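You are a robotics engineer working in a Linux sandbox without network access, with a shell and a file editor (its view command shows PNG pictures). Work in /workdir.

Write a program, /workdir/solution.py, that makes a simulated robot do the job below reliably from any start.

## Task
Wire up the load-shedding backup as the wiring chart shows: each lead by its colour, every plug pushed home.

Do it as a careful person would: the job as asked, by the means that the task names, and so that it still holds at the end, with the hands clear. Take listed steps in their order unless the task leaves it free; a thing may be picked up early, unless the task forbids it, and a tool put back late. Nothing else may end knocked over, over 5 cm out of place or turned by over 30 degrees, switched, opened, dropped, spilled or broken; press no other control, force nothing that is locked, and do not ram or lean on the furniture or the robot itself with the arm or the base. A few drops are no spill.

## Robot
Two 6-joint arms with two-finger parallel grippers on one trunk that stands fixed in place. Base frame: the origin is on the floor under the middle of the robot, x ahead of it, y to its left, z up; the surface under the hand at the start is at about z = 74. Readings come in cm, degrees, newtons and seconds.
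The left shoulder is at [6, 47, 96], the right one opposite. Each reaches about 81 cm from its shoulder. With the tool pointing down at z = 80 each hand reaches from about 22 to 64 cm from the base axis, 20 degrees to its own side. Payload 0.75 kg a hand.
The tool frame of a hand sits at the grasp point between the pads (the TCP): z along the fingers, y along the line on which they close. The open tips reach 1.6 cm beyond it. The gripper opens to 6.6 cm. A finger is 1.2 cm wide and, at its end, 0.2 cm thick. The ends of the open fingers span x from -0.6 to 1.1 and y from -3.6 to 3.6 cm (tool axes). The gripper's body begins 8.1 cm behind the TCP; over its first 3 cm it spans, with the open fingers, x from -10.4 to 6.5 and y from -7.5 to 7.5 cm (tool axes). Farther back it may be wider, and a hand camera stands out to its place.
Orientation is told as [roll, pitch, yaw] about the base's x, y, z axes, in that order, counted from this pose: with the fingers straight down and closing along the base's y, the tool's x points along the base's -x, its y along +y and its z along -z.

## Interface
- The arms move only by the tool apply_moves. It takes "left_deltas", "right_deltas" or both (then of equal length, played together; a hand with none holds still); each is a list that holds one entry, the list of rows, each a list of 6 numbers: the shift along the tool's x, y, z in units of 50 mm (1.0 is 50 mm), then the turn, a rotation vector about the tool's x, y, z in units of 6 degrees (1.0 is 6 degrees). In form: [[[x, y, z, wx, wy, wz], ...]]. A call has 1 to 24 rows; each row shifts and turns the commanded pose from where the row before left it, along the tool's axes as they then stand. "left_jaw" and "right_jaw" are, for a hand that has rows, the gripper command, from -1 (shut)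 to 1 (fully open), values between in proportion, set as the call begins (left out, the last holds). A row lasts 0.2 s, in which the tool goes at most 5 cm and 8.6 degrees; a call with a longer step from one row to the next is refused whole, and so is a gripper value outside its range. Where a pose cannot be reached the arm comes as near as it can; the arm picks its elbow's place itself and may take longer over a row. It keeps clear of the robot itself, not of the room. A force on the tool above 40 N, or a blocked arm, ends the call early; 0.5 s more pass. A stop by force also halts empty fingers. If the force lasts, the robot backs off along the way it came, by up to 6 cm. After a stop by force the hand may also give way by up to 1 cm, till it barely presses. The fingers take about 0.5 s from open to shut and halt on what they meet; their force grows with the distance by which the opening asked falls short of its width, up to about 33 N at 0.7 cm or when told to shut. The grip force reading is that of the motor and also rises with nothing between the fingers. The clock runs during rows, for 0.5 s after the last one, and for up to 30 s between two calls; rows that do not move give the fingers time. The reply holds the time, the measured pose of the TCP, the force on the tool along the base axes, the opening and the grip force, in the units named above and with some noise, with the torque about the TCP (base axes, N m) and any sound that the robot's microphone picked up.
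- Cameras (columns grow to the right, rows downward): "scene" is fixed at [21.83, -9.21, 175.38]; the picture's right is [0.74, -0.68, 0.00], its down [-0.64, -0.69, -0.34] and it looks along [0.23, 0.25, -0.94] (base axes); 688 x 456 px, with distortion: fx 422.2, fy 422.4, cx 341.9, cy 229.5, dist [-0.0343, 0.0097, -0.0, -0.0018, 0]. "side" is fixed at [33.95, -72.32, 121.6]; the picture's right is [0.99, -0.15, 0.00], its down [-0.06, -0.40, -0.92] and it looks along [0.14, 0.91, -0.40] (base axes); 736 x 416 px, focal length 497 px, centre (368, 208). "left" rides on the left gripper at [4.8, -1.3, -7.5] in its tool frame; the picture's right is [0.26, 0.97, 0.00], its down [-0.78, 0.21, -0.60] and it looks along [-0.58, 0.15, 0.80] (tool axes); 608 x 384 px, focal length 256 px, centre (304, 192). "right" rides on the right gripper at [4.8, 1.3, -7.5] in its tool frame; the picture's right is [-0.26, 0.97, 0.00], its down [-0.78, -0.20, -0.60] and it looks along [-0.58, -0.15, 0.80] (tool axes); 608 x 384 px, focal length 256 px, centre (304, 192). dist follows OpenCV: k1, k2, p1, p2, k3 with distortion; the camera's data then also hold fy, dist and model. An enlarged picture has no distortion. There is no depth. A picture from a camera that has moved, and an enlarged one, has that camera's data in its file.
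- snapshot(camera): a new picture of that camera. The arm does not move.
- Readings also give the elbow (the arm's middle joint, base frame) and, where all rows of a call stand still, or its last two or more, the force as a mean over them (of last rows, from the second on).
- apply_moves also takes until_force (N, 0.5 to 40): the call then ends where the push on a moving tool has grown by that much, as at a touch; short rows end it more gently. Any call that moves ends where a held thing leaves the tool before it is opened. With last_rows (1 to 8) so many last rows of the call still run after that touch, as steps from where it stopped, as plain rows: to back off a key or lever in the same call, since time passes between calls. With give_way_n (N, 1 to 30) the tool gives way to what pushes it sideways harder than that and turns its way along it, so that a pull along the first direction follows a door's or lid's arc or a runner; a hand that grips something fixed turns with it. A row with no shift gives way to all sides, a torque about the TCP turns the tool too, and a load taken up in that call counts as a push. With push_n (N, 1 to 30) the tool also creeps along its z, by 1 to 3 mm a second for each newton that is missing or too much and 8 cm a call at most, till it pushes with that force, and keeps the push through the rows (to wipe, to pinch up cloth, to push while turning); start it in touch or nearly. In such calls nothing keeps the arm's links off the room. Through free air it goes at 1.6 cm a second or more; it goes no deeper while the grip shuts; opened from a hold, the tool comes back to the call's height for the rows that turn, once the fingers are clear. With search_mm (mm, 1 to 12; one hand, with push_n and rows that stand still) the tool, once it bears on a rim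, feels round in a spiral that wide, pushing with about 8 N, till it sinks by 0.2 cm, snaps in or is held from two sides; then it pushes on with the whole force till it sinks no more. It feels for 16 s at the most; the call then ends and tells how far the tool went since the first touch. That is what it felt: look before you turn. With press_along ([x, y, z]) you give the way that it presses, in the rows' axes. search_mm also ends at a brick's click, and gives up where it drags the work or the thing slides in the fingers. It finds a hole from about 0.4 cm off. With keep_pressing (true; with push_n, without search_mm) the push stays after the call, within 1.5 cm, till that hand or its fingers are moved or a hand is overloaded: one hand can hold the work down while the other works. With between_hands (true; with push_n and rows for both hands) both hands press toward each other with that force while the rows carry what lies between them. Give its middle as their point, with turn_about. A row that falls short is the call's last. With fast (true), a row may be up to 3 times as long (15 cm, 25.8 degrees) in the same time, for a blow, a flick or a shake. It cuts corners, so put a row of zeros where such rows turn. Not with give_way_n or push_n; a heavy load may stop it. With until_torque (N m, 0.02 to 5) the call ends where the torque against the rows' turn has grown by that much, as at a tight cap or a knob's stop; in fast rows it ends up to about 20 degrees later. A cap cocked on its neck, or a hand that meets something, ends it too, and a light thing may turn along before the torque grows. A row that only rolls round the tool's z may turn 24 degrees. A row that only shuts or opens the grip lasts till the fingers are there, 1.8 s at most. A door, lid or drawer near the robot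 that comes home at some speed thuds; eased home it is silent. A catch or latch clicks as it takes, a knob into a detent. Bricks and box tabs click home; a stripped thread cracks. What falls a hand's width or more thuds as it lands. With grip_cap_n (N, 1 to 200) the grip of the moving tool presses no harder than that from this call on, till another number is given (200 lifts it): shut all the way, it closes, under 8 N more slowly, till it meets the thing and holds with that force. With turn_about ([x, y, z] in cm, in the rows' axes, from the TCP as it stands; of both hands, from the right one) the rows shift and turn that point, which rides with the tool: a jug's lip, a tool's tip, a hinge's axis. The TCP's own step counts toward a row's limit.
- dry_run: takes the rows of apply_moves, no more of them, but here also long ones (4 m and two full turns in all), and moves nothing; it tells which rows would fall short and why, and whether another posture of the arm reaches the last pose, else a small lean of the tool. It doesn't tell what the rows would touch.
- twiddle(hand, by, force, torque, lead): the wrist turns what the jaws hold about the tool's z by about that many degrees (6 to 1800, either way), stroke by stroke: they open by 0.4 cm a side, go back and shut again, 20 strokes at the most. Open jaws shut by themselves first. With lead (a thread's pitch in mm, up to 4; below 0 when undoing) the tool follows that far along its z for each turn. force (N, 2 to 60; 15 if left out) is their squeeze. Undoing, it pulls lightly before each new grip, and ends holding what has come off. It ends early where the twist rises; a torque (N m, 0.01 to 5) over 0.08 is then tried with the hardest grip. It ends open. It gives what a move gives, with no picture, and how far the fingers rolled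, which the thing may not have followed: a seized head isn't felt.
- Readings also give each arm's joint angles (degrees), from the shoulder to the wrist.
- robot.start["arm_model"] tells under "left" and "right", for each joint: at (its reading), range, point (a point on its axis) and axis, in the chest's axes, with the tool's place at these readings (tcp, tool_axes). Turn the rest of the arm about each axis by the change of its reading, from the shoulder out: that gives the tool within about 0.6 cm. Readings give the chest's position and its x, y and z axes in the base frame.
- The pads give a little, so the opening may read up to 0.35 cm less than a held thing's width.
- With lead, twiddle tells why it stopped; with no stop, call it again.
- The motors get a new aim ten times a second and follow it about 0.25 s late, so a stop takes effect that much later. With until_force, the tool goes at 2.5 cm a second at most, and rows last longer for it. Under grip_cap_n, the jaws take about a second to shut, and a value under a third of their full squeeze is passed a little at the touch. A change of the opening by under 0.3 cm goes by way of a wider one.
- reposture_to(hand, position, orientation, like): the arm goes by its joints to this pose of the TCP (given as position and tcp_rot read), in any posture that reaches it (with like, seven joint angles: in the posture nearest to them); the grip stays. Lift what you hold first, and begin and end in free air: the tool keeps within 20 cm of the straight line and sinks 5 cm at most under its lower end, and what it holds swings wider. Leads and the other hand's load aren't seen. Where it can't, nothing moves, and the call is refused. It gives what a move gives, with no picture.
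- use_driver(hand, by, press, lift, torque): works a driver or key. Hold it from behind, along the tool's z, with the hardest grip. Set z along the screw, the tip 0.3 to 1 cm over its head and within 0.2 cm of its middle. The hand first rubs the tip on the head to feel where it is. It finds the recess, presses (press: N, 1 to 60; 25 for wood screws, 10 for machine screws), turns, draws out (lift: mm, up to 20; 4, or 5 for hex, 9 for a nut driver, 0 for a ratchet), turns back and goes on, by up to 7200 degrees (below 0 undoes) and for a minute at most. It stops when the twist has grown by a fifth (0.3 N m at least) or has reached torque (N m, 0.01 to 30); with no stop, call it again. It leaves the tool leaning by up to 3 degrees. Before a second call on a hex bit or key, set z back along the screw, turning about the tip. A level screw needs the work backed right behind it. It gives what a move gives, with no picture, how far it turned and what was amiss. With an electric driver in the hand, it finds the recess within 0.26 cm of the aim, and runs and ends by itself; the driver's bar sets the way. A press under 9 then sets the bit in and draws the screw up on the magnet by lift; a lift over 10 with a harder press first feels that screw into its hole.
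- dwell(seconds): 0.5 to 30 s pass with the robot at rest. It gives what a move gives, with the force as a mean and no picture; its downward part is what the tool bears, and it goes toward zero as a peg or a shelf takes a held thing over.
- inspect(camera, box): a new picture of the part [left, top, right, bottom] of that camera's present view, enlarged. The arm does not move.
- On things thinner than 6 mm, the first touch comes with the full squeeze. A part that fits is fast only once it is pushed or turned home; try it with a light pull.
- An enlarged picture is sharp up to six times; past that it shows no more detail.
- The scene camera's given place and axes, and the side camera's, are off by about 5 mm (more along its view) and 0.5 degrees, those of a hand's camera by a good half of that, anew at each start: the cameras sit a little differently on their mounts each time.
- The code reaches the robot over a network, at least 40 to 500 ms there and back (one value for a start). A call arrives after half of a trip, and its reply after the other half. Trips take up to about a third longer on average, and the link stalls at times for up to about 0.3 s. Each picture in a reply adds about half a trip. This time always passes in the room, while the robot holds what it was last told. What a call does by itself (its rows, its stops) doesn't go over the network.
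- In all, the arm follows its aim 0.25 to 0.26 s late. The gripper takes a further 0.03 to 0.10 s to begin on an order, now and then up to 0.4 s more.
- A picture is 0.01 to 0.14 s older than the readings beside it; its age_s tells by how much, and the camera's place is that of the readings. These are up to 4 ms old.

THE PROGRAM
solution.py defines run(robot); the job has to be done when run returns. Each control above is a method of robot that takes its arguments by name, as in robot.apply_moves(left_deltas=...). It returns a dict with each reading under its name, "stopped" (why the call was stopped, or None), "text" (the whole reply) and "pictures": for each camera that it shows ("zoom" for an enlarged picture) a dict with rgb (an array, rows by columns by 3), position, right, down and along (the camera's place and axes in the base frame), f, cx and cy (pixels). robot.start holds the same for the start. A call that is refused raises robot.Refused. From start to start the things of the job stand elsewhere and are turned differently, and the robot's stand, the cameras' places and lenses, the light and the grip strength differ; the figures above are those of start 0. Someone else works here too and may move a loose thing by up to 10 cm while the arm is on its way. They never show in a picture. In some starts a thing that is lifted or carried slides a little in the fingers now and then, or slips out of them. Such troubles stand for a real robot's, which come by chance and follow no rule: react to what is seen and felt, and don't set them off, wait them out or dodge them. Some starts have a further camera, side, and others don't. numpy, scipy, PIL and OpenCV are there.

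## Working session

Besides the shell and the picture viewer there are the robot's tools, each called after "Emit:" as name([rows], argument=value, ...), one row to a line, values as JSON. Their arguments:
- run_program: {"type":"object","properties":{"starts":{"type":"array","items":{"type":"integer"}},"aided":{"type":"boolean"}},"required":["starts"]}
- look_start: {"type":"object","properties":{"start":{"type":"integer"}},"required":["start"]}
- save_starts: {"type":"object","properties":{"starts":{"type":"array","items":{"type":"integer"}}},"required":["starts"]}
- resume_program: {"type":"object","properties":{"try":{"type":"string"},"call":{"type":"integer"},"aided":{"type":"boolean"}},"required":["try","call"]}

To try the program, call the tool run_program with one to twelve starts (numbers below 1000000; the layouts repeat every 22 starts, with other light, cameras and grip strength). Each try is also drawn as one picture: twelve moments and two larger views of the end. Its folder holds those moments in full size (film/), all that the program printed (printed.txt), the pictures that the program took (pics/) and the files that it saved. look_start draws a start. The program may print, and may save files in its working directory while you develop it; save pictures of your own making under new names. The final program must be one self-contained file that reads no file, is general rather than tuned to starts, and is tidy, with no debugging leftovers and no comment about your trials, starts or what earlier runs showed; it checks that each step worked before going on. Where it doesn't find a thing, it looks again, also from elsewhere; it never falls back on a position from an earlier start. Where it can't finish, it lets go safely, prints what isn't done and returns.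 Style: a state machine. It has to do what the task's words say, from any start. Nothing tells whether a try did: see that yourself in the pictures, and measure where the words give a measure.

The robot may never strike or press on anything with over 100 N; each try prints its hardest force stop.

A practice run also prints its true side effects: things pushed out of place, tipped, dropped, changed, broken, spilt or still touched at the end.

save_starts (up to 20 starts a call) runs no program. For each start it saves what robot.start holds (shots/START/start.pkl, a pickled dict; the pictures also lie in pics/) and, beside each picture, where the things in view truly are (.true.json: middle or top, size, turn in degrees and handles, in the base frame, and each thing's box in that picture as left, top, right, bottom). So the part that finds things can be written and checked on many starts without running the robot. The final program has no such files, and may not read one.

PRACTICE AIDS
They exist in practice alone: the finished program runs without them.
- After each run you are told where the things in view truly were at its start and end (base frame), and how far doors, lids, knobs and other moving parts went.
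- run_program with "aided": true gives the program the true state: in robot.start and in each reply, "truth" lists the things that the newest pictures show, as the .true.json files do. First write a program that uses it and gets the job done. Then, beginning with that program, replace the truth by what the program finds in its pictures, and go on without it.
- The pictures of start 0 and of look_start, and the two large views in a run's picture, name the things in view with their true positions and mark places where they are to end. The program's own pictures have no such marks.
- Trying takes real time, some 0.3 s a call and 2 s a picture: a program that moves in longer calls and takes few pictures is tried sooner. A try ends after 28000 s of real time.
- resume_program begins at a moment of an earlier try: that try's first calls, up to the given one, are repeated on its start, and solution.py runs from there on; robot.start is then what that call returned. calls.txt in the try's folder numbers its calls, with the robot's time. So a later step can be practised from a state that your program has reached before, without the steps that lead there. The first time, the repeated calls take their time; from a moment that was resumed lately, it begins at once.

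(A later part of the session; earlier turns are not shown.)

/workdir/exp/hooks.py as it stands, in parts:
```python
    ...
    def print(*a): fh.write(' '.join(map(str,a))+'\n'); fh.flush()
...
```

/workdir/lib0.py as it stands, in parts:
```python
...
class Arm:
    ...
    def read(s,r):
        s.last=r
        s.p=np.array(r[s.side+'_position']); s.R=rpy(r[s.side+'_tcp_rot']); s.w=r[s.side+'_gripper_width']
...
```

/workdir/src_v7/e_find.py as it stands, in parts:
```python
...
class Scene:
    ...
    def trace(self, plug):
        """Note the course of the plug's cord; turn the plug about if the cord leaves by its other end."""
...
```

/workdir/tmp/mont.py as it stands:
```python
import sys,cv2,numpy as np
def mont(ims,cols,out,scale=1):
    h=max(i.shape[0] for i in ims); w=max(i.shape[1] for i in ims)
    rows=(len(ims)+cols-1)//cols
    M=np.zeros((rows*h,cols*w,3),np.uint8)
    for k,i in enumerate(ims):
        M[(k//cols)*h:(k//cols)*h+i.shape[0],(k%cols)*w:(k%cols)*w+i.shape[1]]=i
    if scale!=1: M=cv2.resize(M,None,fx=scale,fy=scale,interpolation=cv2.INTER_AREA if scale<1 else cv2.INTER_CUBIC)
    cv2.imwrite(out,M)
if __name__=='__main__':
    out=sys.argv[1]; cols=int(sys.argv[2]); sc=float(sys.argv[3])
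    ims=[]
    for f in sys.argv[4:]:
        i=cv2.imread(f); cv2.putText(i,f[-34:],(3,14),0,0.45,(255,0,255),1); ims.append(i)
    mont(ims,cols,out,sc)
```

```bash
cd /workdir && ls runs | tail -8 && grep -n -B3 -A6 "width 0.0" runs/028_start24/trace.txt | head -60; ls runs/028_start24
```

```text
027_start40
027_start42
028_start24
028_start28
028_start29
028_start31
028_start44
028_start64
5-   cord ('[-0.00 -0.56]', 'clutter 0.12') behind 15.8 pic 20
6-   cord ('[0.00 -0.40]', 'clutter 0.00') behind 18.2 pic 24
7- pinch left 0 at [-25.2 26.3 0.2] h 24 sc 0.99 behind 18.2 SHIFT to [-8.1 54.5] h 0 pic 24
8:   width 0.0
9-Setback: the fingers shut to 0.0 cm, not on the white lead.
10--- recover t 67.9 pic 24
11-== white -> 55 at [-10.1 33.2] h 21 t 75.5 call 54 cord 25 under [(13, 'blue')] pic 27
12--- unthread t 75.5 pic 27
13-   cord ('[0.00 -0.64]', 'clutter 0.12') behind 15.8 pic 31
14-   cord ('[-0.00 -0.56]', 'clutter 0.00') behind 18.2 pic 35
15- pinch left 0 at [-25.2 26.2 0.2] h 25 sc 0.97 behind 18.2 SHIFT to [-8.1 54.6] h 0 pic 35
16:   width 0.0
17-Setback: the fingers shut to 0.0 cm, not on the white lead.
18--- recover t 103.0 pic 35
19-== white -> 55 at [-10.1 33.2] h 22 t 110.7 call 78 cord 25 under [(13, 'blue')] pic 38
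20--- unthread t 110.7 pic 38
21-   cord ('[-0.00 -0.64]', 'clutter 0.16') behind 15.8 pic 42
22-   cord ('[-0.00 -0.48]', 'clutter 0.00') behind 18.2 pic 46
calls.txt
dbg
film
film.png
log.pkl
pics
printed.txt
solution.py
trace.txt
```

```bash
cd /workdir && cat src/e_find.py
```

```text
# ---------------------------------------------------------------------------- the leads

@dataclass(frozen=True)
class Spot:
    """A place on a cord: a frame with its x toward the plug, and how far behind the plug's front."""
    frame: Pose
    behind: float


@dataclass(eq=False)
class Sighting:
    """A plug seen lying on the table, and what is known of its cord."""
    colour: str
    shape: Shape
    pose: Pose
    score: float = 1.0
    cord: tuple = ()        # spots along the cord
    under: tuple = ()       # where the cord runs under other leads: how far behind, their colour
    scene: "Scene" = None   # a view from above, for as long as nothing has been moved since

    @property
    def middle(self):
        return self.pose(self.shape.middle)

    @property
    def body(self):
        """Points spread over the body."""
        return self.pose(grid(np.linspace(-2.4, -0.4, 5), [-0.3, 0.3], 0))

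    @property
    def level(self):
        return self.shape.lying(self.middle, self.pose.heading)

    def agrees_with(self, other):
        return (np.linalg.norm((self.middle - other.middle)[:2]) < 2
                and abs(wrap(self.pose.heading - other.pose.heading)) < 20)


def from_above(views, hidden, y):
    """The table about this y as if seen straight down, pieced from views taken at one place."""
    scale, half, far, eye = 14, 26, 2, views[0].pose.p
    across = y + half - np.arange(2 * half * scale) / scale
    table = grid(np.arange(far, -TABLE_DEPTH, -1 / scale), across, 0.3).reshape(-1, len(across), 3)
    rgb, filled = np.zeros(table.shape), np.zeros(table.shape[:2], bool)
    for view, mask in zip(views, hidden):
        pixels = view.project(table)
        shown = view.inside(pixels) & (view.sample(mask, pixels) == 0)
        part = view.sample(view.rgb, pixels) + 0.5
        if np.any(shown & filled):
            part *= np.median(rgb[shown & filled] / part[shown & filled], axis=0)
        rgb[shown & ~filled] = part[shown & ~filled]
        filled |= shown
    return View({"rgb": np.minimum(rgb, 255), "f": scale * (eye[2] - 0.3), "position": eye,
                 "cx": (y + half - eye[1]) * scale + 0.5, "cy": (far - eye[0]) * scale + 0.5,
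                 "right": [0, -1, 0], "down": -AHEAD, "along": -UP})


class Scene:
    """What one picture shows of the leads. The table's tint is taken from it unless it is given."""

    def __init__(self, view, table=None):
        self.view = view
        rows, columns = np.indices(view.rgb.shape[:2])
        rays = np.dstack([(np.dstack([columns, rows]) - view.centre) / view.f, np.ones(rows.shape)])
        rays = rays @ view.pose.R.T
        self.range = (view.pose.p[2] - 0.6) / np.maximum(-rays[..., 2], 1e-3)
        self.ground = view.pose.p + rays * self.range[..., None]
        on_table = (self.ground[..., 0] > -TABLE_DEPTH) & (abs(self.ground[..., 1]) < TABLE_SIDE)
        self.zone = on_table & (self.ground[..., 0] < -0.7) & (self.range < 48)
        colours = tints(cv2.GaussianBlur(view.rgb, (0, 0), 0.8))
        if table is None:
            table = colours[self.zone] if self.zone.any() else colours.reshape(-1, 3)
            table = np.median(table[table[:, 2] >= np.percentile(table[:, 2], 40)], axis=0)
        self.table = table
        red, blue, bright = np.moveaxis(colours - table, -1, 0)
        self.dark = bright < -1.15
        pale = blue > np.clip(-0.5 * table[1], 0.08, 0.11)
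        masks = {
            "white": pale & (blue < 0.5) & (abs(red + 0.1) < 0.15) & (bright > -0.1),
            "blue": (blue > 0.5) & (red < -0.16),
            "red": (red > 0.55) & on_table,
            "yellow": (blue < -0.48) & (red > -0.25) & (red < 0.45),
            "green": (red < -0.42) & (blue < 0.1),
        }
        self.masks = {colour: cv2.morphologyEx(mask.astype(np.uint8), cv2.MORPH_OPEN, SPECK)
                      for colour, mask in masks.items()}
        self.bare = (self.others() == 0) & ~self.dark

    def others(self, *colours):
        """A mask of the leads that have none of these colours."""
        masks = [mask for colour, mask in self.masks.items() if colour not in colours]
        return cv2.dilate(np.max(masks, axis=0), SPECK)

    def share(self, mask, points):
        """The share of the points that fall on the mask."""
        return self.view.sample(np.asarray(mask, np.float32), self.view.project(points)[None]).mean()

    def _thick_spots(self, colour):
        """Places on the table where the colour, bridged under other cords, is wider than a cord."""
        mask, size = self.masks[colour], 2 * round(self.view.f / 70) + 1
        closed = cv2.morphologyEx(mask, cv2.MORPH_CLOSE, np.ones((size, size), np.uint8))
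        thickness = cv2.distanceTransform(mask | (closed & self.others(colour)), cv2.DIST_L2, 5)
        thickness = thickness * self.range / self.view.f * self.zone
        for _ in range(5):
            peak = np.unravel_index(thickness.argmax(), thickness.shape)
            if thickness[peak] < 0.42:
                break
            if thickness[peak] < 1.4:
                yield self.ground[peak]
            thickness[np.linalg.norm(self.ground - self.ground[peak], axis=2) < 2.8] = 0

    def _plugs_at(self, spot, colour, shape):
        """A plug of this shape fitted to a thick spot: the likelier way round, and the other if in doubt."""
        mask = self.masks[colour]
        outline = Outline(self.view, shape, self.others(colour) & (1 - mask))
        guesses = [shape.lying(spot + along * euler(0, 0, heading)[:, 0], heading)
                   for heading in range(0, 360, 20) for along in (-0.3, 0.5)]
        likeliest = max(guesses, key=lambda pose: outline.overlap(pose, mask))
        steps = np.diag([0.2, 0.2, 0, 0, 0, np.radians(6)])[[0, 1, 5]]
        for about in (0, 180):
            guess = shape.lying(likeliest(shape.middle), likeliest.heading + about)
            pose, support = outline.best_fit(outline.climb(guess, mask, steps),
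                                             spread_of([1, 1, 0.15], [2.5, 2.5, 15]), [-0.4 * np.eye(6)[0]])
            yield Sighting(colour, shape, pose, min(support, outline.overlap(pose, mask) + 0.1))
            if support > 0.9:
                break

    def plugs(self, colour, kinds):
        """The plugs of this colour and these kinds that lie in view, the clearest first."""
        found = [max((plug for kind in kinds for plug in self._plugs_at(spot, colour, SHAPES[kind])),
                     key=lambda plug: plug.score) for spot in self._thick_spots(colour)]
        return [plug for plug in sorted(found, key=lambda plug: -plug.score)
                if plug.score > 0.66 and self.share(self.masks[colour], plug.body) > 0.4]

    def _in_the_way(self, colour, frame, length, inner, outer):
        """The area of leads in a strip along the frame's x; its own colour may fill the middle."""
        strip = frame(grid(np.linspace(-length / 2, length / 2, 15), np.linspace(-outer, outer, 21), 0))
        beside = np.tile(np.abs(np.linspace(-outer, outer, 21)) > inner, 15)
        own = self.share(self.masks[colour], strip[beside]) * beside.mean()
        return (own + self.share(self.others(colour), strip)) * length * 2 * outer

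    def tangle(self, plug):
        """The area of cords that lie on the plug or where the fingers would come down beside it."""
        half, frame = plug.shape.width / 2, Pose(plug.pose.R, plug.pose([-1.6, 0, 0]))
        return self._in_the_way(plug.colour, frame, 2.0, half + 0.25, half + CLEARANCE / 2 + 0.1)

    def clutter(self, colour, spot):
        """The area of other cords where the fingers would come down to pinch this one."""
        return self._in_the_way(colour, spot.frame, 2.4, 0.6, 1.3)

    def vacated(self, plug):
        """Whether the table is seen bare where the plug lay."""
        return self.share(self.bare, plug.body) > 0.8

    def follow(self, plug):
        """Spots along the plug's cord: the smooth line from its tail that keeps best to its colour."""
        stride, bends = 0.4, np.radians(np.arange(-18, 19, 6))
        worth = np.where(self.masks[plug.colour], 1, np.where(self.others(plug.colour), -0.15, -1))
        worth = cv2.GaussianBlur(worth.astype(np.float32), (0, 0), 1.2)
        best = np.r_[plug.pose(plug.shape.tail)[:2], np.radians(plug.pose.heading)][None]
        lines, totals, record = best[None], np.zeros(1), 0
        for _ in range(round(0.6 * CORD_LENGTH / stride)):
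            lines, bend = np.repeat(lines, len(bends), axis=0), np.tile(bends, len(totals))
            heading = lines[:, -1, 2] + bend
            ends = np.c_[lines[:, -1, :2] - stride * np.c_[np.cos(heading), np.sin(heading)], heading]
            gain = self.view.sample(worth, self.view.project(ends * [1, 1, 0] + 0.3 * UP)[None], -1)[0]
            totals = np.repeat(totals, len(bends)) + gain - 3 * bend ** 2
            order = np.argsort(-totals)
            distinct = np.unique((ends[order] / 0.13).round(), axis=0, return_index=True)[1]
            kept = order[np.sort(distinct)][:400]
            lines, totals = np.concatenate([lines, ends[:, None]], axis=1)[kept], totals[kept]
            if totals[0] < record - 3.5:
                break
            if totals[0] > record:
                best, record = lines[0], totals[0]
        headings = ndimage.gaussian_filter1d(best[:, 2], 1.5, mode="nearest")
        return tuple(Spot(Pose(turn(heading * UP), [x, y, Shape.CORD]), k * stride - plug.shape.tail[0])
                     for k, ((x, y, _), heading) in enumerate(zip(best, headings)))

    def covers(self, plug):
        """Where other leads lie across the plug's cord: how far behind the plug, and their colours."""
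        stretch = grid(np.linspace(-0.3, 0.3, 7), 0, 0)
        return tuple((spot.behind, colour) for spot in plug.cord for colour, mask in self.masks.items()
                     if colour != plug.colour and self.share(mask, spot.frame(stretch)) > 0.2)

    def trace(self, plug):
        """Note the course of the plug's cord; turn the plug about if the cord leaves by its other end."""
        plug.cord = self.follow(plug)
        if len(plug.cord) < 8:
            turned = replace(plug, pose=plug.shape.lying(plug.middle, plug.pose.heading + 180))
            cord = self.follow(turned)
            if len(cord) > 16:
                plug.pose, plug.cord = turned.pose, cord
        plug.under = self.covers(plug)

    def cord_near(self, colour, spot):
        """The spot moved sideways and turned onto the cord as this picture shows it; or None."""
        stretch = grid(np.linspace(-1.2, 1.2, 9), [-0.15, 0, 0.15], 0)
        trials = [(spot.frame @ Pose(euler(0, 0, angle), [0, aside, 0]), abs(aside) + abs(angle) / 30)
                  for aside, angle in grid(np.arange(-2, 2.01, 0.08), np.arange(-20, 21, 5))]
        own = self.masks[colour].astype(np.float32)
        frame = max(trials, key=lambda trial: self.share(own, trial[0](stretch)) - 0.05 * trial[1])[0]
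        return Spot(frame, spot.behind) if self.share(own, frame(stretch)) > 0.55 else None

    def clearance(self, points):
        """How far each point of the table is from any lead and from what the picture hides."""
        taken = ~self.bare
        taken[[0, -1]] = taken[:, [0, -1]] = True
        distance = cKDTree(self.ground[taken][::3, :2]).query(points[..., :2])[0]
        return distance * self.view.inside(self.view.project(points))


def camera_on_hand(view, mount, opening):
    """Where the camera truly sits in the tool's frame, from the fingertips' corners; or None."""
    colours = tints(cv2.GaussianBlur(view.rgb, (0, 0), 0.8))
    colours -= np.median(colours[:len(colours) // 2].reshape(-1, 3), axis=0)
    dark = (colours[..., 2] < -0.4) & (abs(colours[..., 0]) < 0.35) & (abs(colours[..., 1]) < 0.55)
    stout = ndimage.distance_transform_edt(dark) > 6
    labels, _ = ndimage.label(dark & (ndimage.distance_transform_edt(~stout) < 11))
    across, through = [], []
    for side in (-1, 1):
        corner = np.array([TIP_BACK, side * opening / 2, TIP_REACH])
        tip, beyond = view.project([corner, corner + [0.8, -0.6 * side, 0]], mount)
        pixels = np.argwhere(labels)[:, ::-1]
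        pixels = pixels[np.linalg.norm(pixels - tip, axis=1) < 2 * np.linalg.norm(beyond - tip)]
        if len(pixels) < 200:
            return None
        owners = labels[pixels[:, 1], pixels[:, 0]]
        pixels = pixels[owners == np.bincount(owners).argmax()]
        ray = mount.R @ np.r_[(pixels[np.argmax(pixels @ (beyond - tip))] - view.centre) / view.f, 1]
        across.append(np.eye(3) - np.outer(ray, ray) / (ray @ ray))
        through.append(across[-1] @ corner)
    place, miss = np.linalg.lstsq(np.vstack(across), np.concatenate(through), rcond=None)[:2]
    if miss[0] > 0.1 ** 2 or np.linalg.norm(place - mount.p) > 1.6:
        return None
    return Pose(mount.R, place)
```

```bash
cd /workdir && sed -n 1,45p runs/028_start24/trace.txt; python3 tmp/mont.py tmp/m.jpg 2 1 runs/028_start24/dbg/0{20,24,35,46}.jpg
```

```text
-- find_row t 0.0 pic 0
-- survey t 18.6 pic 7
== white -> 55 at [-10.1 33.1] h 21 t 39.5 call 30 cord 25 under [(13, 'blue')] pic 16
-- unthread t 39.5 pic 16
   cord ('[-0.00 -0.56]', 'clutter 0.12') behind 15.8 pic 20
   cord ('[0.00 -0.40]', 'clutter 0.00') behind 18.2 pic 24
 pinch left 0 at [-25.2 26.3 0.2] h 24 sc 0.99 behind 18.2 SHIFT to [-8.1 54.5] h 0 pic 24
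   width 0.0
Setback: the fingers shut to 0.0 cm, not on the white lead.
-- recover t 67.9 pic 24
== white -> 55 at [-10.1 33.2] h 21 t 75.5 call 54 cord 25 under [(13, 'blue')] pic 27
-- unthread t 75.5 pic 27
   cord ('[0.00 -0.64]', 'clutter 0.12') behind 15.8 pic 31
   cord ('[-0.00 -0.56]', 'clutter 0.00') behind 18.2 pic 35
 pinch left 0 at [-25.2 26.2 0.2] h 25 sc 0.97 behind 18.2 SHIFT to [-8.1 54.6] h 0 pic 35
   width 0.0
Setback: the fingers shut to 0.0 cm, not on the white lead.
-- recover t 103.0 pic 35
== white -> 55 at [-10.1 33.2] h 22 t 110.7 call 78 cord 25 under [(13, 'blue')] pic 38
-- unthread t 110.7 pic 38
   cord ('[-0.00 -0.64]', 'clutter 0.16') behind 15.8 pic 42
   cord ('[-0.00 -0.48]', 'clutter 0.00') behind 18.2 pic 46
 pinch left 0 at [-25.3 26.4 0.2] h 24 sc 0.99 behind 18.2 SHIFT to [-8.1 54.7] h 0 pic 46
   width 0.27
   miss carry [12.30 28.83 3.35 0.05 0.03 -0.41] at [-25.3 26.5 19.9] rows 57 call 99 q [ 44.6  -3.4   0.  116.7  -2.2  65.3  74.8] | stopped in row 24 (left hand): the held thing left the tool; the commanded pose is now the measured one
Setback: the left arm was stopped in row 24 (left hand): the held thing left the tool; the commanded pose is now the measured one.
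-- recover t 144.8 pic 46
-- survey t 146.6 pic 46
== white -> 54 at [-22.8 27.1] h 87 t 150.4 call 104 cord 18 under  pic 49
 pick left -8 at [-23.2 26.3 0.1] h 86 sc 1.00  SHIFT to [-8.1 54.1] h 0 pic 53
   close s0.92 [-0.16 -0.10 -0.47] [0.1 -0.7 -0.0] pic 54
== white -> 47 at [-14.9 24.4] h -51 t 197.2 call 133 cord 20 under  pic 60
   ENTANGLED 0.41 pic 64
-- unthread t 207.1 pic 64
   cord ('[0.00 -0.72]', 'clutter 0.00') behind 10.2 pic 68
 pinch left -8 at [-20.9 30.9 0.2] h -51 sc 0.90 behind 10.2 SHIFT to [-8.1 46.8] h 0 pic 68
   width 0.31
== green -> -48 at [-12.0 -19.9] h 3 t 254.0 call 168 cord 16 under  pic 74
 pick right -8 at [-11.6 -19.4 0.6] h 2 sc 1.00  SHIFT to [-5.2 -48.9] h -25 pic 78
   close s1.00 [-0.01 -0.03 0.09] [-0.7 -0.4 0.2] pic 79
== green -> -39 at [-12.1 -14.0] h 75 t 296.3 call 194 cord 20 under  pic 85
 pick right -8 at [-12.0 -13.9 0.4] h 74 sc 1.00  SHIFT to [-8.1 -39.1] h 0 pic 89
   close s1.00 [-0.10 0.04 0.07] [-1.9 0.1 -0.3] pic 90
== red -> BATTERY 12 V at [-12.7 8.2] h 39 t 340.9 call 222 cord 25 under  pic 96
 pick left -28 at [-12.6 8.6 0.0] h 38 sc 1.00   pic 97
```

View /workdir/tmp/m.jpg

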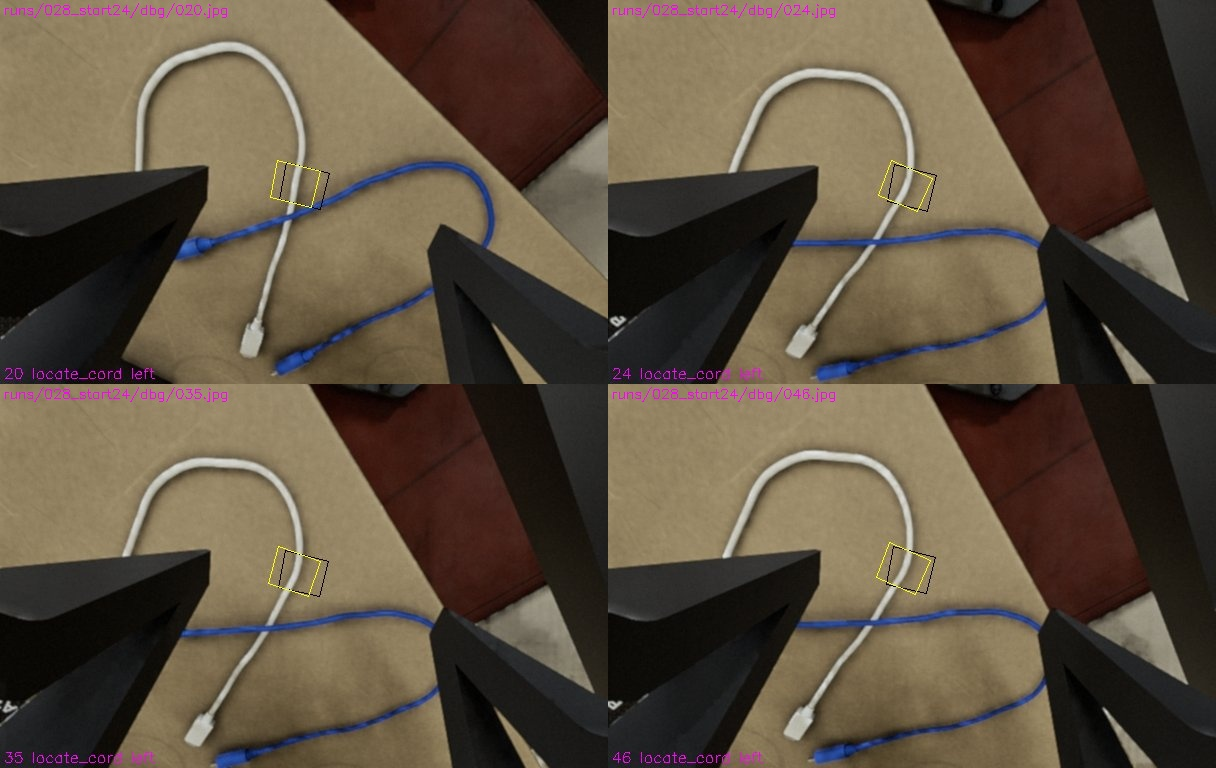

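```bash
cd /workdir && cat > tmp/t_z.py <<'E'
import re,glob,numpy as np
rows=[]
for f in sorted(glob.glob('runs/02[4-8]_start*/trace.txt')):
    L=open(f).read().split('\n')
    for a,b in zip(L,L[1:]):
        m=re.match(r' pick (\w+) (-?\d+) at \[(.*?)\]',a); n=re.match(r'   close s(\S+) \[(.*?)\]',b)
        if m and n and float(n[1])>.8:
            p=list(map(float,m[3].split())); d=list(map(float,n[2].split()))
            rows.append((p[0],p[1],p[2],d[2],int(m[2]),f[5:16]))
R=np.array([r[:5] for r in rows])
for lo,hi in ((-30,-20),(-20,-16),(-16,-12),(-12,-8),(-8,0)):
    s=R[(R[:,0]>=lo)&(R[:,0]<hi)]
    if len(s): print(lo,hi,len(s),'dz mean %.2f sd %.2f min %.2f max %.2f'%(s[:,3].mean(),s[:,3].std(),s[:,3].min(),s[:,3].max()))
for f in sorted(glob.glob('runs/02[4-8]_start*/trace.txt')):
    L=open(f).read().split('\n')
    for a,b in zip(L,L[1:]):
        if a.startswith(' pinch'): print(f[5:16],a[:48],b.strip()[:20])
E
python3 tmp/t_z.py; grep -h "was stopped\|force" runs/02[5-8]_start*/trace.txt | cut -c1-220 | head -20
```

```text
-30 -20 7 dz mean -0.13 sd 0.20 min -0.47 max 0.03
-20 -16 21 dz mean -0.06 sd 0.12 min -0.34 max 0.09
-16 -12 62 dz mean -0.01 sd 0.15 min -0.48 max 0.34
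-12 -8 136 dz mean 0.03 sd 0.09 min -0.33 max 0.28
-8 0 55 dz mean 0.07 sd 0.14 min -0.54 max 0.64
025_start0/  pinch right -8 at [-12.2 -22.2 0.2] h -45 sc 0. width 0.28
025_start0/  pinch left -8 at [-19.8 19.8 0.2] h -61 sc 0.97 width 0.32
025_start10  pinch left -8 at [-21.0 27.6 0.2] h -14 sc 0.98 width 0.35
025_start10  pinch left -8 at [-16.4 24.5 0.2] h 73 sc 0.99  width 0.29
025_start10  pinch left -8 at [-5.0 21.9 0.2] h 21 sc 0.85 b width 0.46
025_start10  pinch left -8 at [-10.6 23.7 0.2] h 56 sc 0.94  width 0.13
025_start10  pinch right -8 at [-20.2 -15.9 0.2] h -7 sc 0.9 width 0.34
025_start10  pinch right -8 at [-13.4 -19.3 0.2] h 88 sc 1.0 width 0.3
025_start4/  pinch right -8 at [-24.2 -14.1 0.2] h -28 sc 1. width 0.3
025_start4/  pinch right -8 at [-11.6 -13.2 0.2] h 62 sc 0.9 miss pinch [-1.42 -0
025_start4/  pinch left -8 at [-20.0 8.2 0.2] h 3 sc 1.00 be width 0.33
025_start4/  pinch left -8 at [-7.4 14.2 0.2] h -53 sc 0.85  width 0.3
025_start6/  pinch right -8 at [-18.6 -6.3 0.2] h 94 sc 0.82 width 0.28
025_start6/  pinch right -8 at [-15.2 -11.0 0.2] h 70 sc 0.9 width 0.31
025_start6/  pinch right -8 at [-6.8 -16.6 0.2] h 10 sc 1.00 width 0.39
025_start6/  pinch right -8 at [-18.2 -10.4 0.2] h 17 sc 0.7 width 0.22
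025_start6/  pinch right -8 at [-13.2 -9.9 0.2] h 81 sc 0.94 width 0.06
025_start6/  pinch right -8 at [-13.2 -9.4 0.2] h 77 sc 0.94 width 0.06
025_start6/  pinch right -8 at [-13.3 -9.4 0.2] h 81 sc 1.00 width 0.06
025_start6/  pinch right -8 at [-13.3 -9.4 0.2] h 83 sc 0.95 width 0.03
025_start6/  pinch right -8 at [-13.5 -9.5 0.2] h 84 sc 0.97 width 0.03
025_start6/  pinch right -8 at [-13.4 -9.4 0.2] h 79 sc 0.97 width 0.03
025_start6/  pinch right -8 at [-13.3 -9.5 0.2] h 83 sc 0.94 width 0.11
025_start6/  pinch left -16 at [-17.6 -7.8 0.2] h -14 sc 1.0 width 0.31
026_start0/  pinch left -8 at [-20.6 27.9 0.2] h -63 sc 0.96 width 0.28
026_start0/  pinch left -16 at [-10.9 -7.4 0.2] h -7 sc 0.97 width 0.08
026_start2/  pinch left 0 at [-23.4 27.0 0.2] h 23 sc 0.99 b width 0.35
026_start2/  pinch left -8 at [-20.0 41.7 0.2] h -39 sc 1.00 width 0.35
026_start6/  pinch right -8 at [-14.7 -26.1 0.2] h 74 sc 0.9 width 0.34
027_start22  pinch left -8 at [-19.9 26.9 0.2] h -66 sc 1.00 width 0.29
027_start26  pinch left -8 at [-25.3 20.5 0.2] h 6 sc 0.99 b width 0.36
027_start42  pinch left 0 at [-27.4 16.5 0.2] h 1 sc 0.97 be width 0.32
027_start42  pinch right -8 at [-20.4 -30.1 0.2] h 78 sc 0.9 width 0.3
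028_start24  pinch left 0 at [-25.2 26.3 0.2] h 24 sc 0.99 b width 0.0
028_start24  pinch left 0 at [-25.2 26.2 0.2] h 25 sc 0.97 b width 0.0
028_start24  pinch left 0 at [-25.3 26.4 0.2] h 24 sc 0.99 b width 0.27
028_start24  pinch left -8 at [-20.9 30.9 0.2] h -51 sc 0.90 width 0.31
028_start28  pinch right -8 at [-14.6 -22.6 0.2] h 84 sc 0.9 width 0.34
028_start29  pinch left -8 at [-25.6 21.9 0.2] h 3 sc 0.98 b width 0.36
028_start31  pinch left 0 at [-25.8 27.4 0.2] h 11 sc 0.97 b width 0.31
028_start44  pinch left -8 at [-21.0 27.8 0.2] h -64 sc 0.99 width 0.3
028_start64  pinch left 0 at [-27.3 16.3 0.2] h 1 sc 0.97 be width 0.31
028_start64  pinch right -8 at [-20.1 -29.4 0.2] h 79 sc 0.9 width 0.27
   miss pick [0.06 0.05 -0.56 -0.00 0.00 0.00] at [-15.1 -13.0 1.7] rows 4 call 63 q [ 54.1  34.5   0.  108.8 -56.9  25.   88.4] | stops so far: 1, the hardest at 40 N stopped in row 1 (right hand): the force on the tool
Setback: the right arm was stopped in row 1 (right hand): the force on the tool passed its limit at 40 N (the readings are from after the stop); the commanded pose is now the measured one.
Setback: the left arm was stopped in row 15 (left hand): the held thing left the tool; the commanded pose is now the measured one.
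   miss pick [-0.06 -0.14 -0.97 -0.00 0.02 0.00] at [-8.6 -48.3 2.2] rows 4 call 486 q [ 25.   29.9   0.  118.8 -59.2  31.9 116.4] | stops so far: 1, the hardest at 40 N stopped in row 1 (right hand): the force on the to
Setback: the right arm was stopped in row 1 (right hand): the force on the tool passed its limit at 40 N (the readings are from after the stop); the commanded pose is now the measured one.
Setback: the left arm was stopped in row 24 (left hand): the held thing left the tool; the commanded pose is now the measured one.
```

```bash
cd /workdir && cat src/d_plug.py; grep -h "hold s0\.[0-7]" runs/02[5-8]_start*/trace.txt | cut -c1-140
```

```text
# ---------------------------------------------------------------------------- the plugs

class Shape:
    """A plug. Its frame sits in the middle of the body's front: x along the nose, z up."""
    BOOT = 1.0
    CORD = 0.22

    def __init__(self, kind, width, height, length, nose, rounding=0.14, boot=(0.405, 0.27)):
        self.kind, self.width, self.height = kind, width, height
        self.length, self.nose = length, nose
        if kind == "barrel":
            self.body = np.vstack([self._ring(x, width / 2 - inset) for x, inset in (
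                (0, rounding), (-rounding, 0), (rounding - length, 0), (-length, rounding))])
        else:
            signs = np.array(np.meshgrid(*[[-1, 1]] * 3)).reshape(3, -1).T
            bulge = np.array(np.meshgrid(*[[0, 1]] * 3)).reshape(3, -1).T[1:]
            bulge = rounding * bulge / np.linalg.norm(bulge, axis=1, keepdims=True)
            corner = np.array([length, width, height]) / 2 - rounding
            self.body = (signs[:, None] * (corner + bulge)).reshape(-1, 3) - [length / 2, 0, 0]
        end = -length - self.BOOT
        self.boot = np.vstack([self._ring(-length, boot[0]), self._ring(end, boot[1])])
        self.cord = np.vstack([self._ring(end, self.CORD), self._ring(end - 1.5, self.CORD)])
        self.middle, self.tail = np.array([-length / 2, 0, 0]), np.array([end, 0, 0])

    @staticmethod
    def _ring(x, radius):
        angles = np.radians(np.arange(0, 360, 20))
        return np.c_[np.full(len(angles), x), radius * np.cos(angles), radius * np.sin(angles)]

    def lying(self, middle, heading):
        """The pose in which the plug lies on the table with its body's middle over this point."""
        R = euler(0, 0, heading)
        return Pose(R, np.r_[middle[:2], self.height / 2] - R @ self.middle)

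    def grasp(self, pitch, behind=0.8):
        """The hand's pose in the plug's frame: fingertips just off the table, behind the front."""
        R = tool_at(np.zeros(3), pitch).R
        corners = np.array([[TIP_FRONT, 0, TIP_REACH], [TIP_BACK, 0, TIP_REACH]]) @ R.T
        return Pose(R, [-behind - corners[:, 0].max(), 0, 0.06 - self.height / 2 - corners[:, 2].min()])


SHAPES = {shape.kind: shape for shape in (
    Shape("network", 1.5, 1.3, 2.8, 1.2), Shape("barrel", 1.2, 1.2, 2.8, 0.8, 0.04),
    Shape("usb-a", 1.7, 1.0, 2.8, 0.8), Shape("usb-c", 1.4, 0.9, 2.8, 0.6))}


def tints(rgb):
    """Redness, blueness and brightness on logarithmic scales, so that shade shifts only the last."""
    logs = np.log(np.asarray(rgb, np.float32) + 12)
    return np.stack([logs[..., 0] - logs[..., 1], logs[..., 2] - logs[..., 1], logs.mean(-1)], -1)


class Outline:
    """Fits the outline of a plug to a picture, leaving out the pixels of a mask of things in front."""

    def __init__(self, view, shape, hidden):
        self.view, self.shape, self.open = view, shape, 1 - hidden

    def _hull(self, part, pose):
        pixels = self.view.project(pose(part)).astype(np.float32)
        order = cv2.convexHull(pixels, returnPoints=False).ravel()
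        return part[order], pixels[order]

    def drawn(self, pose, parts):
        return np.max([self.view.silhouette(pose(part)) for part in parts], axis=0)

    def _per_cm(self, pose):
        return self.view.f / max((pose(self.shape.middle) - self.view.pose.p) @ self.view.pose.R[:, 2], 1)

    def overlap(self, pose, mask):
        """How well the plug at this pose covers the mask's pixels near it, from 0 to 1."""
        shape = self.shape
        radius = min(round(2.8 * self._per_cm(pose)), 400)
        corner = self.view.project(pose(shape.middle)).round().astype(int) - radius
        low = np.maximum(corner, 0)
        high = np.minimum(corner + 2 * radius + 1, mask.shape[::-1])
        if (high - low < radius).any():
            return 0.0
        plug, near = np.zeros((2, *(high - low)[::-1]), np.uint8)
        for part in (shape.body, shape.boot, shape.cord):
            pixels = np.clip(self._hull(part, pose)[1] - low, -2000, 2000)
            cv2.fillConvexPoly(plug, (pixels * 8).round().astype(np.int32), 1, shift=3)
        cv2.circle(near, tuple((corner + radius - low).tolist()), radius, 1, -1)
        near &= self.open[low[1]:high[1], low[0]:high[0]]
        seen = mask[low[1]:high[1], low[0]:high[0]]
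        return np.count_nonzero(plug & seen & near) / max(np.count_nonzero((plug | seen) & near), 1)

    def climb(self, pose, mask, steps):
        """Nudge the plug by the given steps, then by halves of them, while its overlap grows."""
        centre = Pose(np.eye(3), self.shape.middle)
        best = self.overlap(pose, mask)
        for size in (1, 1, 1, 0.5, 0.5):
            for step in (*steps, *-np.array(steps)):
                trial = (pose @ centre).nudged(size * np.array(step)) @ centre.inverse()
                score = self.overlap(trial, mask)
                if score > best:
                    best, pose = score, trial
        return pose

    def _rim(self, pose):
        """Points of the plug that lie on its outline, with the outline's normals in the picture."""
        shape, per_cm = self.shape, self._per_cm(pose)
        parts = [self._hull(part, pose) for part in (shape.body, shape.boot, shape.cord)]
        points, normals = [], []
        for k, (corners, pixels) in enumerate(parts[:2]):
            sides = np.roll(pixels, -1, axis=0) - pixels
            lengths = np.linalg.norm(sides, axis=1) + 1e-6
            ends = np.cumsum(lengths)
            for along in np.arange(0, ends[-1], 0.1 * per_cm):
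                i = np.searchsorted(ends, along)
                share = 1 - (ends[i] - along) / lengths[i]
                pixel = tuple(float(v) for v in pixels[i] + share * sides[i])
                if all(cv2.pointPolygonTest(other, pixel, True) < -0.1 * per_cm
                       for j, (_, other) in enumerate(parts) if j != k):
                    points.append(corners[i] + share * (corners[(i + 1) % len(corners)] - corners[i]))
                    normals.append(np.array([sides[i, 1], -sides[i, 0]]) / lengths[i])
        return np.reshape(points, (-1, 3)), np.reshape(normals, (-1, 2))

    def _belonging(self, pose, doubt):
        """For each pixel, from 1 if its colour is seen only on the plug to -1 if only around it."""
        shape, per_cm = self.shape, self._per_cm(pose)
        plug = self.drawn(pose, (shape.body, shape.boot))
        depth = cv2.distanceTransform(plug, cv2.DIST_L2, 3) / per_cm
        gap = cv2.distanceTransform(1 - (plug | self.drawn(pose, [shape.cord])), cv2.DIST_L2, 3) / per_cm
        colours = tints(cv2.GaussianBlur(self.view.rgb, (0, 0), 0.8))
        bins = np.clip((colours - [-2.4, -2.4, 2.4]) / [0.05, 0.05, 0.16], 0, [95, 95, 20]).astype(int)
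        index = np.ravel_multi_index(np.moveaxis(bins, -1, 0), (96, 96, 21))
        shares = []
        for region in ((depth > 0.8 * doubt) & (self.open > 0), (gap > doubt) & (gap < 1.0)):
            counts = np.bincount(index[region], minlength=96 * 96 * 21).reshape(96, 96, 21)
            counts = (counts / max(region.sum(), 1)).astype(np.float32)
            shares.append(ndimage.gaussian_filter(counts, 0.8)
                          + 0.2 * ndimage.gaussian_filter(counts, (4, 4, 2)))
        return ((shares[0] - shares[1]) / (shares[0] + shares[1] + 1e-7)).ravel()[index]

    def _edges(self, pose, belonging, reach):
        """Where the plug's colour ends near each point of the outline, and how clearly."""
        view, per_cm = self.view, self._per_cm(pose)
        points, normals = self._rim(pose)
        pixels = view.project(pose(points))
        shown = view.sample(self.open, pixels[None], 1)[0] > 0
        points, normals, pixels = points[shown], normals[shown], pixels[shown]
        if not shown.any():
            return points, normals, pixels, 0
        width = max(2, round(0.1 * per_cm))
        span = max(2, round(reach * per_cm)) + width
        steps = np.arange(-span, span + 1)
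        lines = pixels[:, None] + normals[:, None] * steps[:, None]
        beside = normals[:, None, ::-1] * [1, -1] * 0.03 * per_cm
        inner, colour = (np.mean([view.sample(image, lines + k * beside) for k in (-1, 0, 1)], axis=0)
                         for image in (belonging, view.rgb.astype(np.float32)))
        kernel = np.r_[np.ones(width), 0, -np.ones(width)] / (2 * width)
        fall = ndimage.correlate1d(inner, kernel, axis=1)
        fall[:, :width] = fall[:, -width:] = 0
        best = (fall * (1 - 0.3 * (steps / span) ** 2)).argmax(1)
        change = np.linalg.norm(ndimage.gaussian_filter1d(colour, 0.8, axis=1, order=1), axis=2)
        weight = change ** 3 * (np.abs(steps - steps[best, None]) <= max(2, width / 2)) + 1e-9
        found = pixels + normals * ((weight * steps).sum(1) / weight.sum(1))[:, None]
        clear = (fall[np.arange(len(best)), best] > 0.45) & view.inside(found, 3)
        return points[clear], normals[clear], found[clear], len(points)

    def fit(self, pose, prior, spread, reaches=(0.3, 0.2, 0.1)):
        """The plug's pose and the share of its outline that the picture bears out."""
        support = 0.0
        for reach in reaches:
            points, normals, found, total = self._edges(pose, self._belonging(pose, reach), reach)
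            if len(points) < 12:
                return pose, 0.0
            noise = np.hypot(0.5, 0.02 * self._per_cm(pose))

            def misses(trial):
                return ((self.view.project(trial(points)) - found) * normals).sum(1)[:, None] / noise

            pose = solve_pose(pose, prior, spread, misses, 3)[0]
            support = (np.abs(misses(pose)) < 2).sum() / total
        return pose, support

    def best_fit(self, pose, spread, steps):
        """As fit, but where the pose is not borne out, also from the poses a given step away."""
        best = self.fit(pose, pose, spread)
        for step in steps:
            if best[1] > 0.8:
                break
            start = pose.nudged(np.kron(np.eye(2), pose.R) @ step)
            trial = self.fit(start, start, spread)
            best = trial if trial[1] > best[1] + 0.08 else best
        return best

   hold s0.76 [-0.09 0.01 0.11] pitch -3 nose [-3.46 -0.38 0.29] [-0.9 -3.2 0.3] pic 82
   hold s0.74 [-0.10 0.02 0.08] pitch -1 nose [-1.28 0.07 -0.14] [0.6 0.9 0.6] pic 84
   hold s0.68 [-0.16 -0.01 0.01] pitch -0 nose [-4.00 0.13 -0.09] [-0.2 0.4 -0.1] pic 77
   hold s0.63 [-0.16 -0.01 0.01] pitch -0 nose [-1.17 -0.14 0.03] [0.3 -0.2 -0.1] pic 79
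   hold s0.78 [-0.19 0.02 -0.02] pitch 13 nose [-3.93 0.16 -0.61] [0.7 12.9 0.6] pic 133
   hold s0.71 [-0.13 0.00 -0.12] pitch -2 nose [-3.87 0.08 -0.09] [-0.4 -1.7 0.3] pic 74
   hold s0.77 [-0.09 -0.01 -0.05] pitch -1 nose [-1.18 0.01 0.13] [0.2 0.4 0.2] pic 193
   hold s0.78 [-0.08 -0.02 -0.11] pitch -1 nose [-3.83 -0.26 0.38] [-0.5 -1.3 0.4] pic 48
   hold s0.68 [-0.10 -0.03 -0.12] pitch 0 nose [-3.64 -0.01 0.48] [0.3 -0.5 0.1] pic 59
   hold s0.59 [-0.10 -0.03 -0.12] pitch 0 nose [-1.12 0.00 0.05] [-0.1 0.0 -0.0] pic 61
   hold s0.79 [-0.06 0.01 0.14] pitch -0 nose [-3.57 -0.25 0.44] [-0.1 -0.9 0.5] pic 200
   hold s0.73 [-0.08 0.01 0.14] pitch -0 nose [-1.23 0.23 -0.02] [0.3 0.4 0.3] pic 202
   hold s0.76 [-0.14 0.02 -0.07] pitch 1 nose [-1.37 0.01 -0.05] [0.0 0.3 0.1] pic 163
   hold s0.78 [0.13 0.01 -0.04] pitch -1 nose [-3.41 0.16 0.44] [-0.5 -1.0 0.5] pic 154
   hold s0.78 [0.11 0.01 -0.02] pitch -1 nose [-1.26 -0.01 -0.05] [0.2 -0.0 -0.2] pic 156
   hold s0.76 [0.05 -0.01 0.14] pitch -5 nose [-1.34 -0.09 0.10] [0.1 -0.7 -0.1] pic 200
   hold s0.70 [0.00 -0.01 -0.01] pitch -1 nose [-1.22 0.12 0.00] [-0.2 0.5 0.1] pic 203
   hold s0.76 [-0.17 -0.02 -0.06] pitch -0 nose [-3.73 -0.11 0.41] [-0.7 -0.6 0.8] pic 215
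   hold s0.73 [-0.19 -0.01 -0.07] pitch 1 nose [-1.14 -0.15 -0.06] [-0.0 0.4 0.0] pic 217
   hold s0.70 [-0.08 -0.00 0.01] pitch 0 nose [-3.85 -0.23 0.43] [-0.6 -0.4 0.3] pic 294
   hold s0.67 [-0.09 -0.00 -0.01] pitch 1 nose [-1.38 0.03 -0.02] [-0.0 0.6 -0.1] pic 296
   hold s0.79 [0.09 0.03 -0.02] pitch -2 nose [-3.65 -0.15 0.72] [-0.6 -2.8 0.1] pic 131
   hold s0.79 [0.05 0.03 -0.01] pitch -2 nose [-1.26 -0.09 0.15] [-0.0 0.6 -0.2] pic 133
   hold s0.69 [0.04 -0.01 0.18] pitch -6 nose [-3.57 -0.28 0.75] [-0.3 -6.6 -0.1] pic 175
   hold s0.65 [-0.04 0.00 -0.04] pitch 1 nose [-1.24 -0.09 0.03] [-0.0 -0.1 -0.1] pic 163
   hold s0.76 [-0.16 0.00 0.09] pitch -3 nose [-3.82 0.19 -0.10] [-0.1 -3.5 0.3] pic 137
   hold s0.77 [-0.14 -0.00 -0.04] pitch 2 nose [-1.20 -0.07 0.01] [0.0 1.1 0.1] pic 187
   hold s0.65 [0.09 0.00 0.03] pitch 0 nose [-3.69 -0.19 0.46] [-0.4 -0.8 -0.0] pic 185
   hold s0.71 [0.04 0.01 -0.03] pitch 1 nose [-1.33 -0.01 -0.11] [0.2 1.5 0.7] pic 187
   hold s0.76 [-0.00 -0.01 -0.03] pitch -2 nose [-1.30 -0.02 -0.00] [-0.1 0.8 -0.1] pic 164
   hold s0.72 [-0.00 -0.01 -0.05] pitch 0 nose [-3.79 -0.21 0.02] [-0.3 -0.1 -0.2] pic 200
   hold s0.73 [-0.02 -0.01 -0.12] pitch 3 nose [-1.32 0.24 -0.05] [0.5 2.1 0.3] pic 202
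   hold s0.79 [-0.15 -0.00 0.11] pitch -0 nose [-3.75 -0.03 0.90] [-0.6 -0.8 0.6] pic 163
   hold s0.78 [-0.17 -0.01 0.09] pitch -0 nose [-1.29 0.04 -0.02] [-0.1 0.4 -0.5] pic 165
   hold s0.67 [0.00 -0.01 -0.02] pitch 0 nose [-3.74 -0.08 0.64] [-0.2 -0.3 0.4] pic 207
   hold s0.67 [0.04 -0.03 0.20] pitch -6 nose [-1.20 -0.02 0.40] [0.2 -6.5 -1.2] pic 209
   hold s0.74 [-0.02 0.01 -0.06] pitch 0 nose [-3.81 -0.04 0.29] [0.2 0.4 0.2] pic 164
   hold s0.55 [-0.02 0.01 -0.06] pitch 0 nose [-1.14 -0.10 0.10] [-0.2 -0.3 -0.1] pic 166
   hold s0.72 [-0.10 0.01 -0.07] pitch 1 nose [-3.81 -0.11 0.35] [-0.3 0.2 0.0] pic 178
   hold s0.63 [-0.10 0.01 -0.07] pitch 1 nose [-1.17 -0.06 0.07] [0.2 -0.1 -0.1] pic 180
   hold s0.76 [-0.16 0.01 -0.03] pitch -1 nose [-1.38 -0.02 0.12] [-0.0 0.1 -0.2] pic 127
   hold s0.74 [-0.13 0.01 -0.00] pitch 1 nose [-3.69 -0.31 0.35] [-0.8 0.1 -0.1] pic 169
   hold s0.69 [-0.13 0.01 -0.01] pitch 1 nose [-1.18 -0.11 0.15] [0.4 0.0 -0.3] pic 171
   hold s0.74 [-0.20 0.05 0.28] pitch -14 nose [0.48 0.02 -0.21] [-0.4 -10.4 1.4] pic 105
   hold s0.79 [0.23 0.02 -0.08] pitch -2 nose [-3.98 0.43 -0.59] [0.9 -0.9 0.1] pic 144
   hold s0.79 [0.24 0.03 -0.08] pitch -2 nose [-1.34 0.07 0.00] [-0.2 -0.5 0.1] pic 146
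   hold s0.73 [-0.16 0.01 -0.15] pitch -8 nose [0.48 0.03 -0.95] [0.7 -5.1 0.9] pic 158
   hold s0.61 [0.02 0.00 0.04] pitch 0 nose [-3.52 -0.27 0.40] [-0.5 -0.6 -0.2] pic 212
   hold s0.63 [0.02 0.00 0.04] pitch 0 nose [-1.24 0.00 0.01] [0.1 0.0 0.1] pic 214
   hold s0.65 [0.24 -0.01 -0.27] pitch 4 nose [-3.43 -0.38 0.28] [-0.5 3.0 -0.2] pic 224
   hold s0.60 [0.24 -0.01 -0.27] pitch 4 nose [-1.51 -0.12 -0.14] [-0.0 0.1 -0.2] pic 226
   hold s0.75 [-0.01 -0.00 -0.11] pitch 1 nose [-3.61 -0.29 0.50] [-0.4 0.0 0.1] pic 180
   hold s0.62 [-0.01 -0.00 -0.11] pitch 1 nose [-1.23 0.18 0.01] [0.2 0.1 -0.0] pic 182
   hold s0.74 [-0.15 0.00 -0.06] pitch -0 nose [-3.67 -0.17 0.38] [-0.6 -0.7 -0.1] pic 178
   hold s0.76 [-0.17 0.01 -0.06] pitch 0 nose [-1.27 -0.00 -0.08] [-0.1 0.5 0.3] pic 180
```

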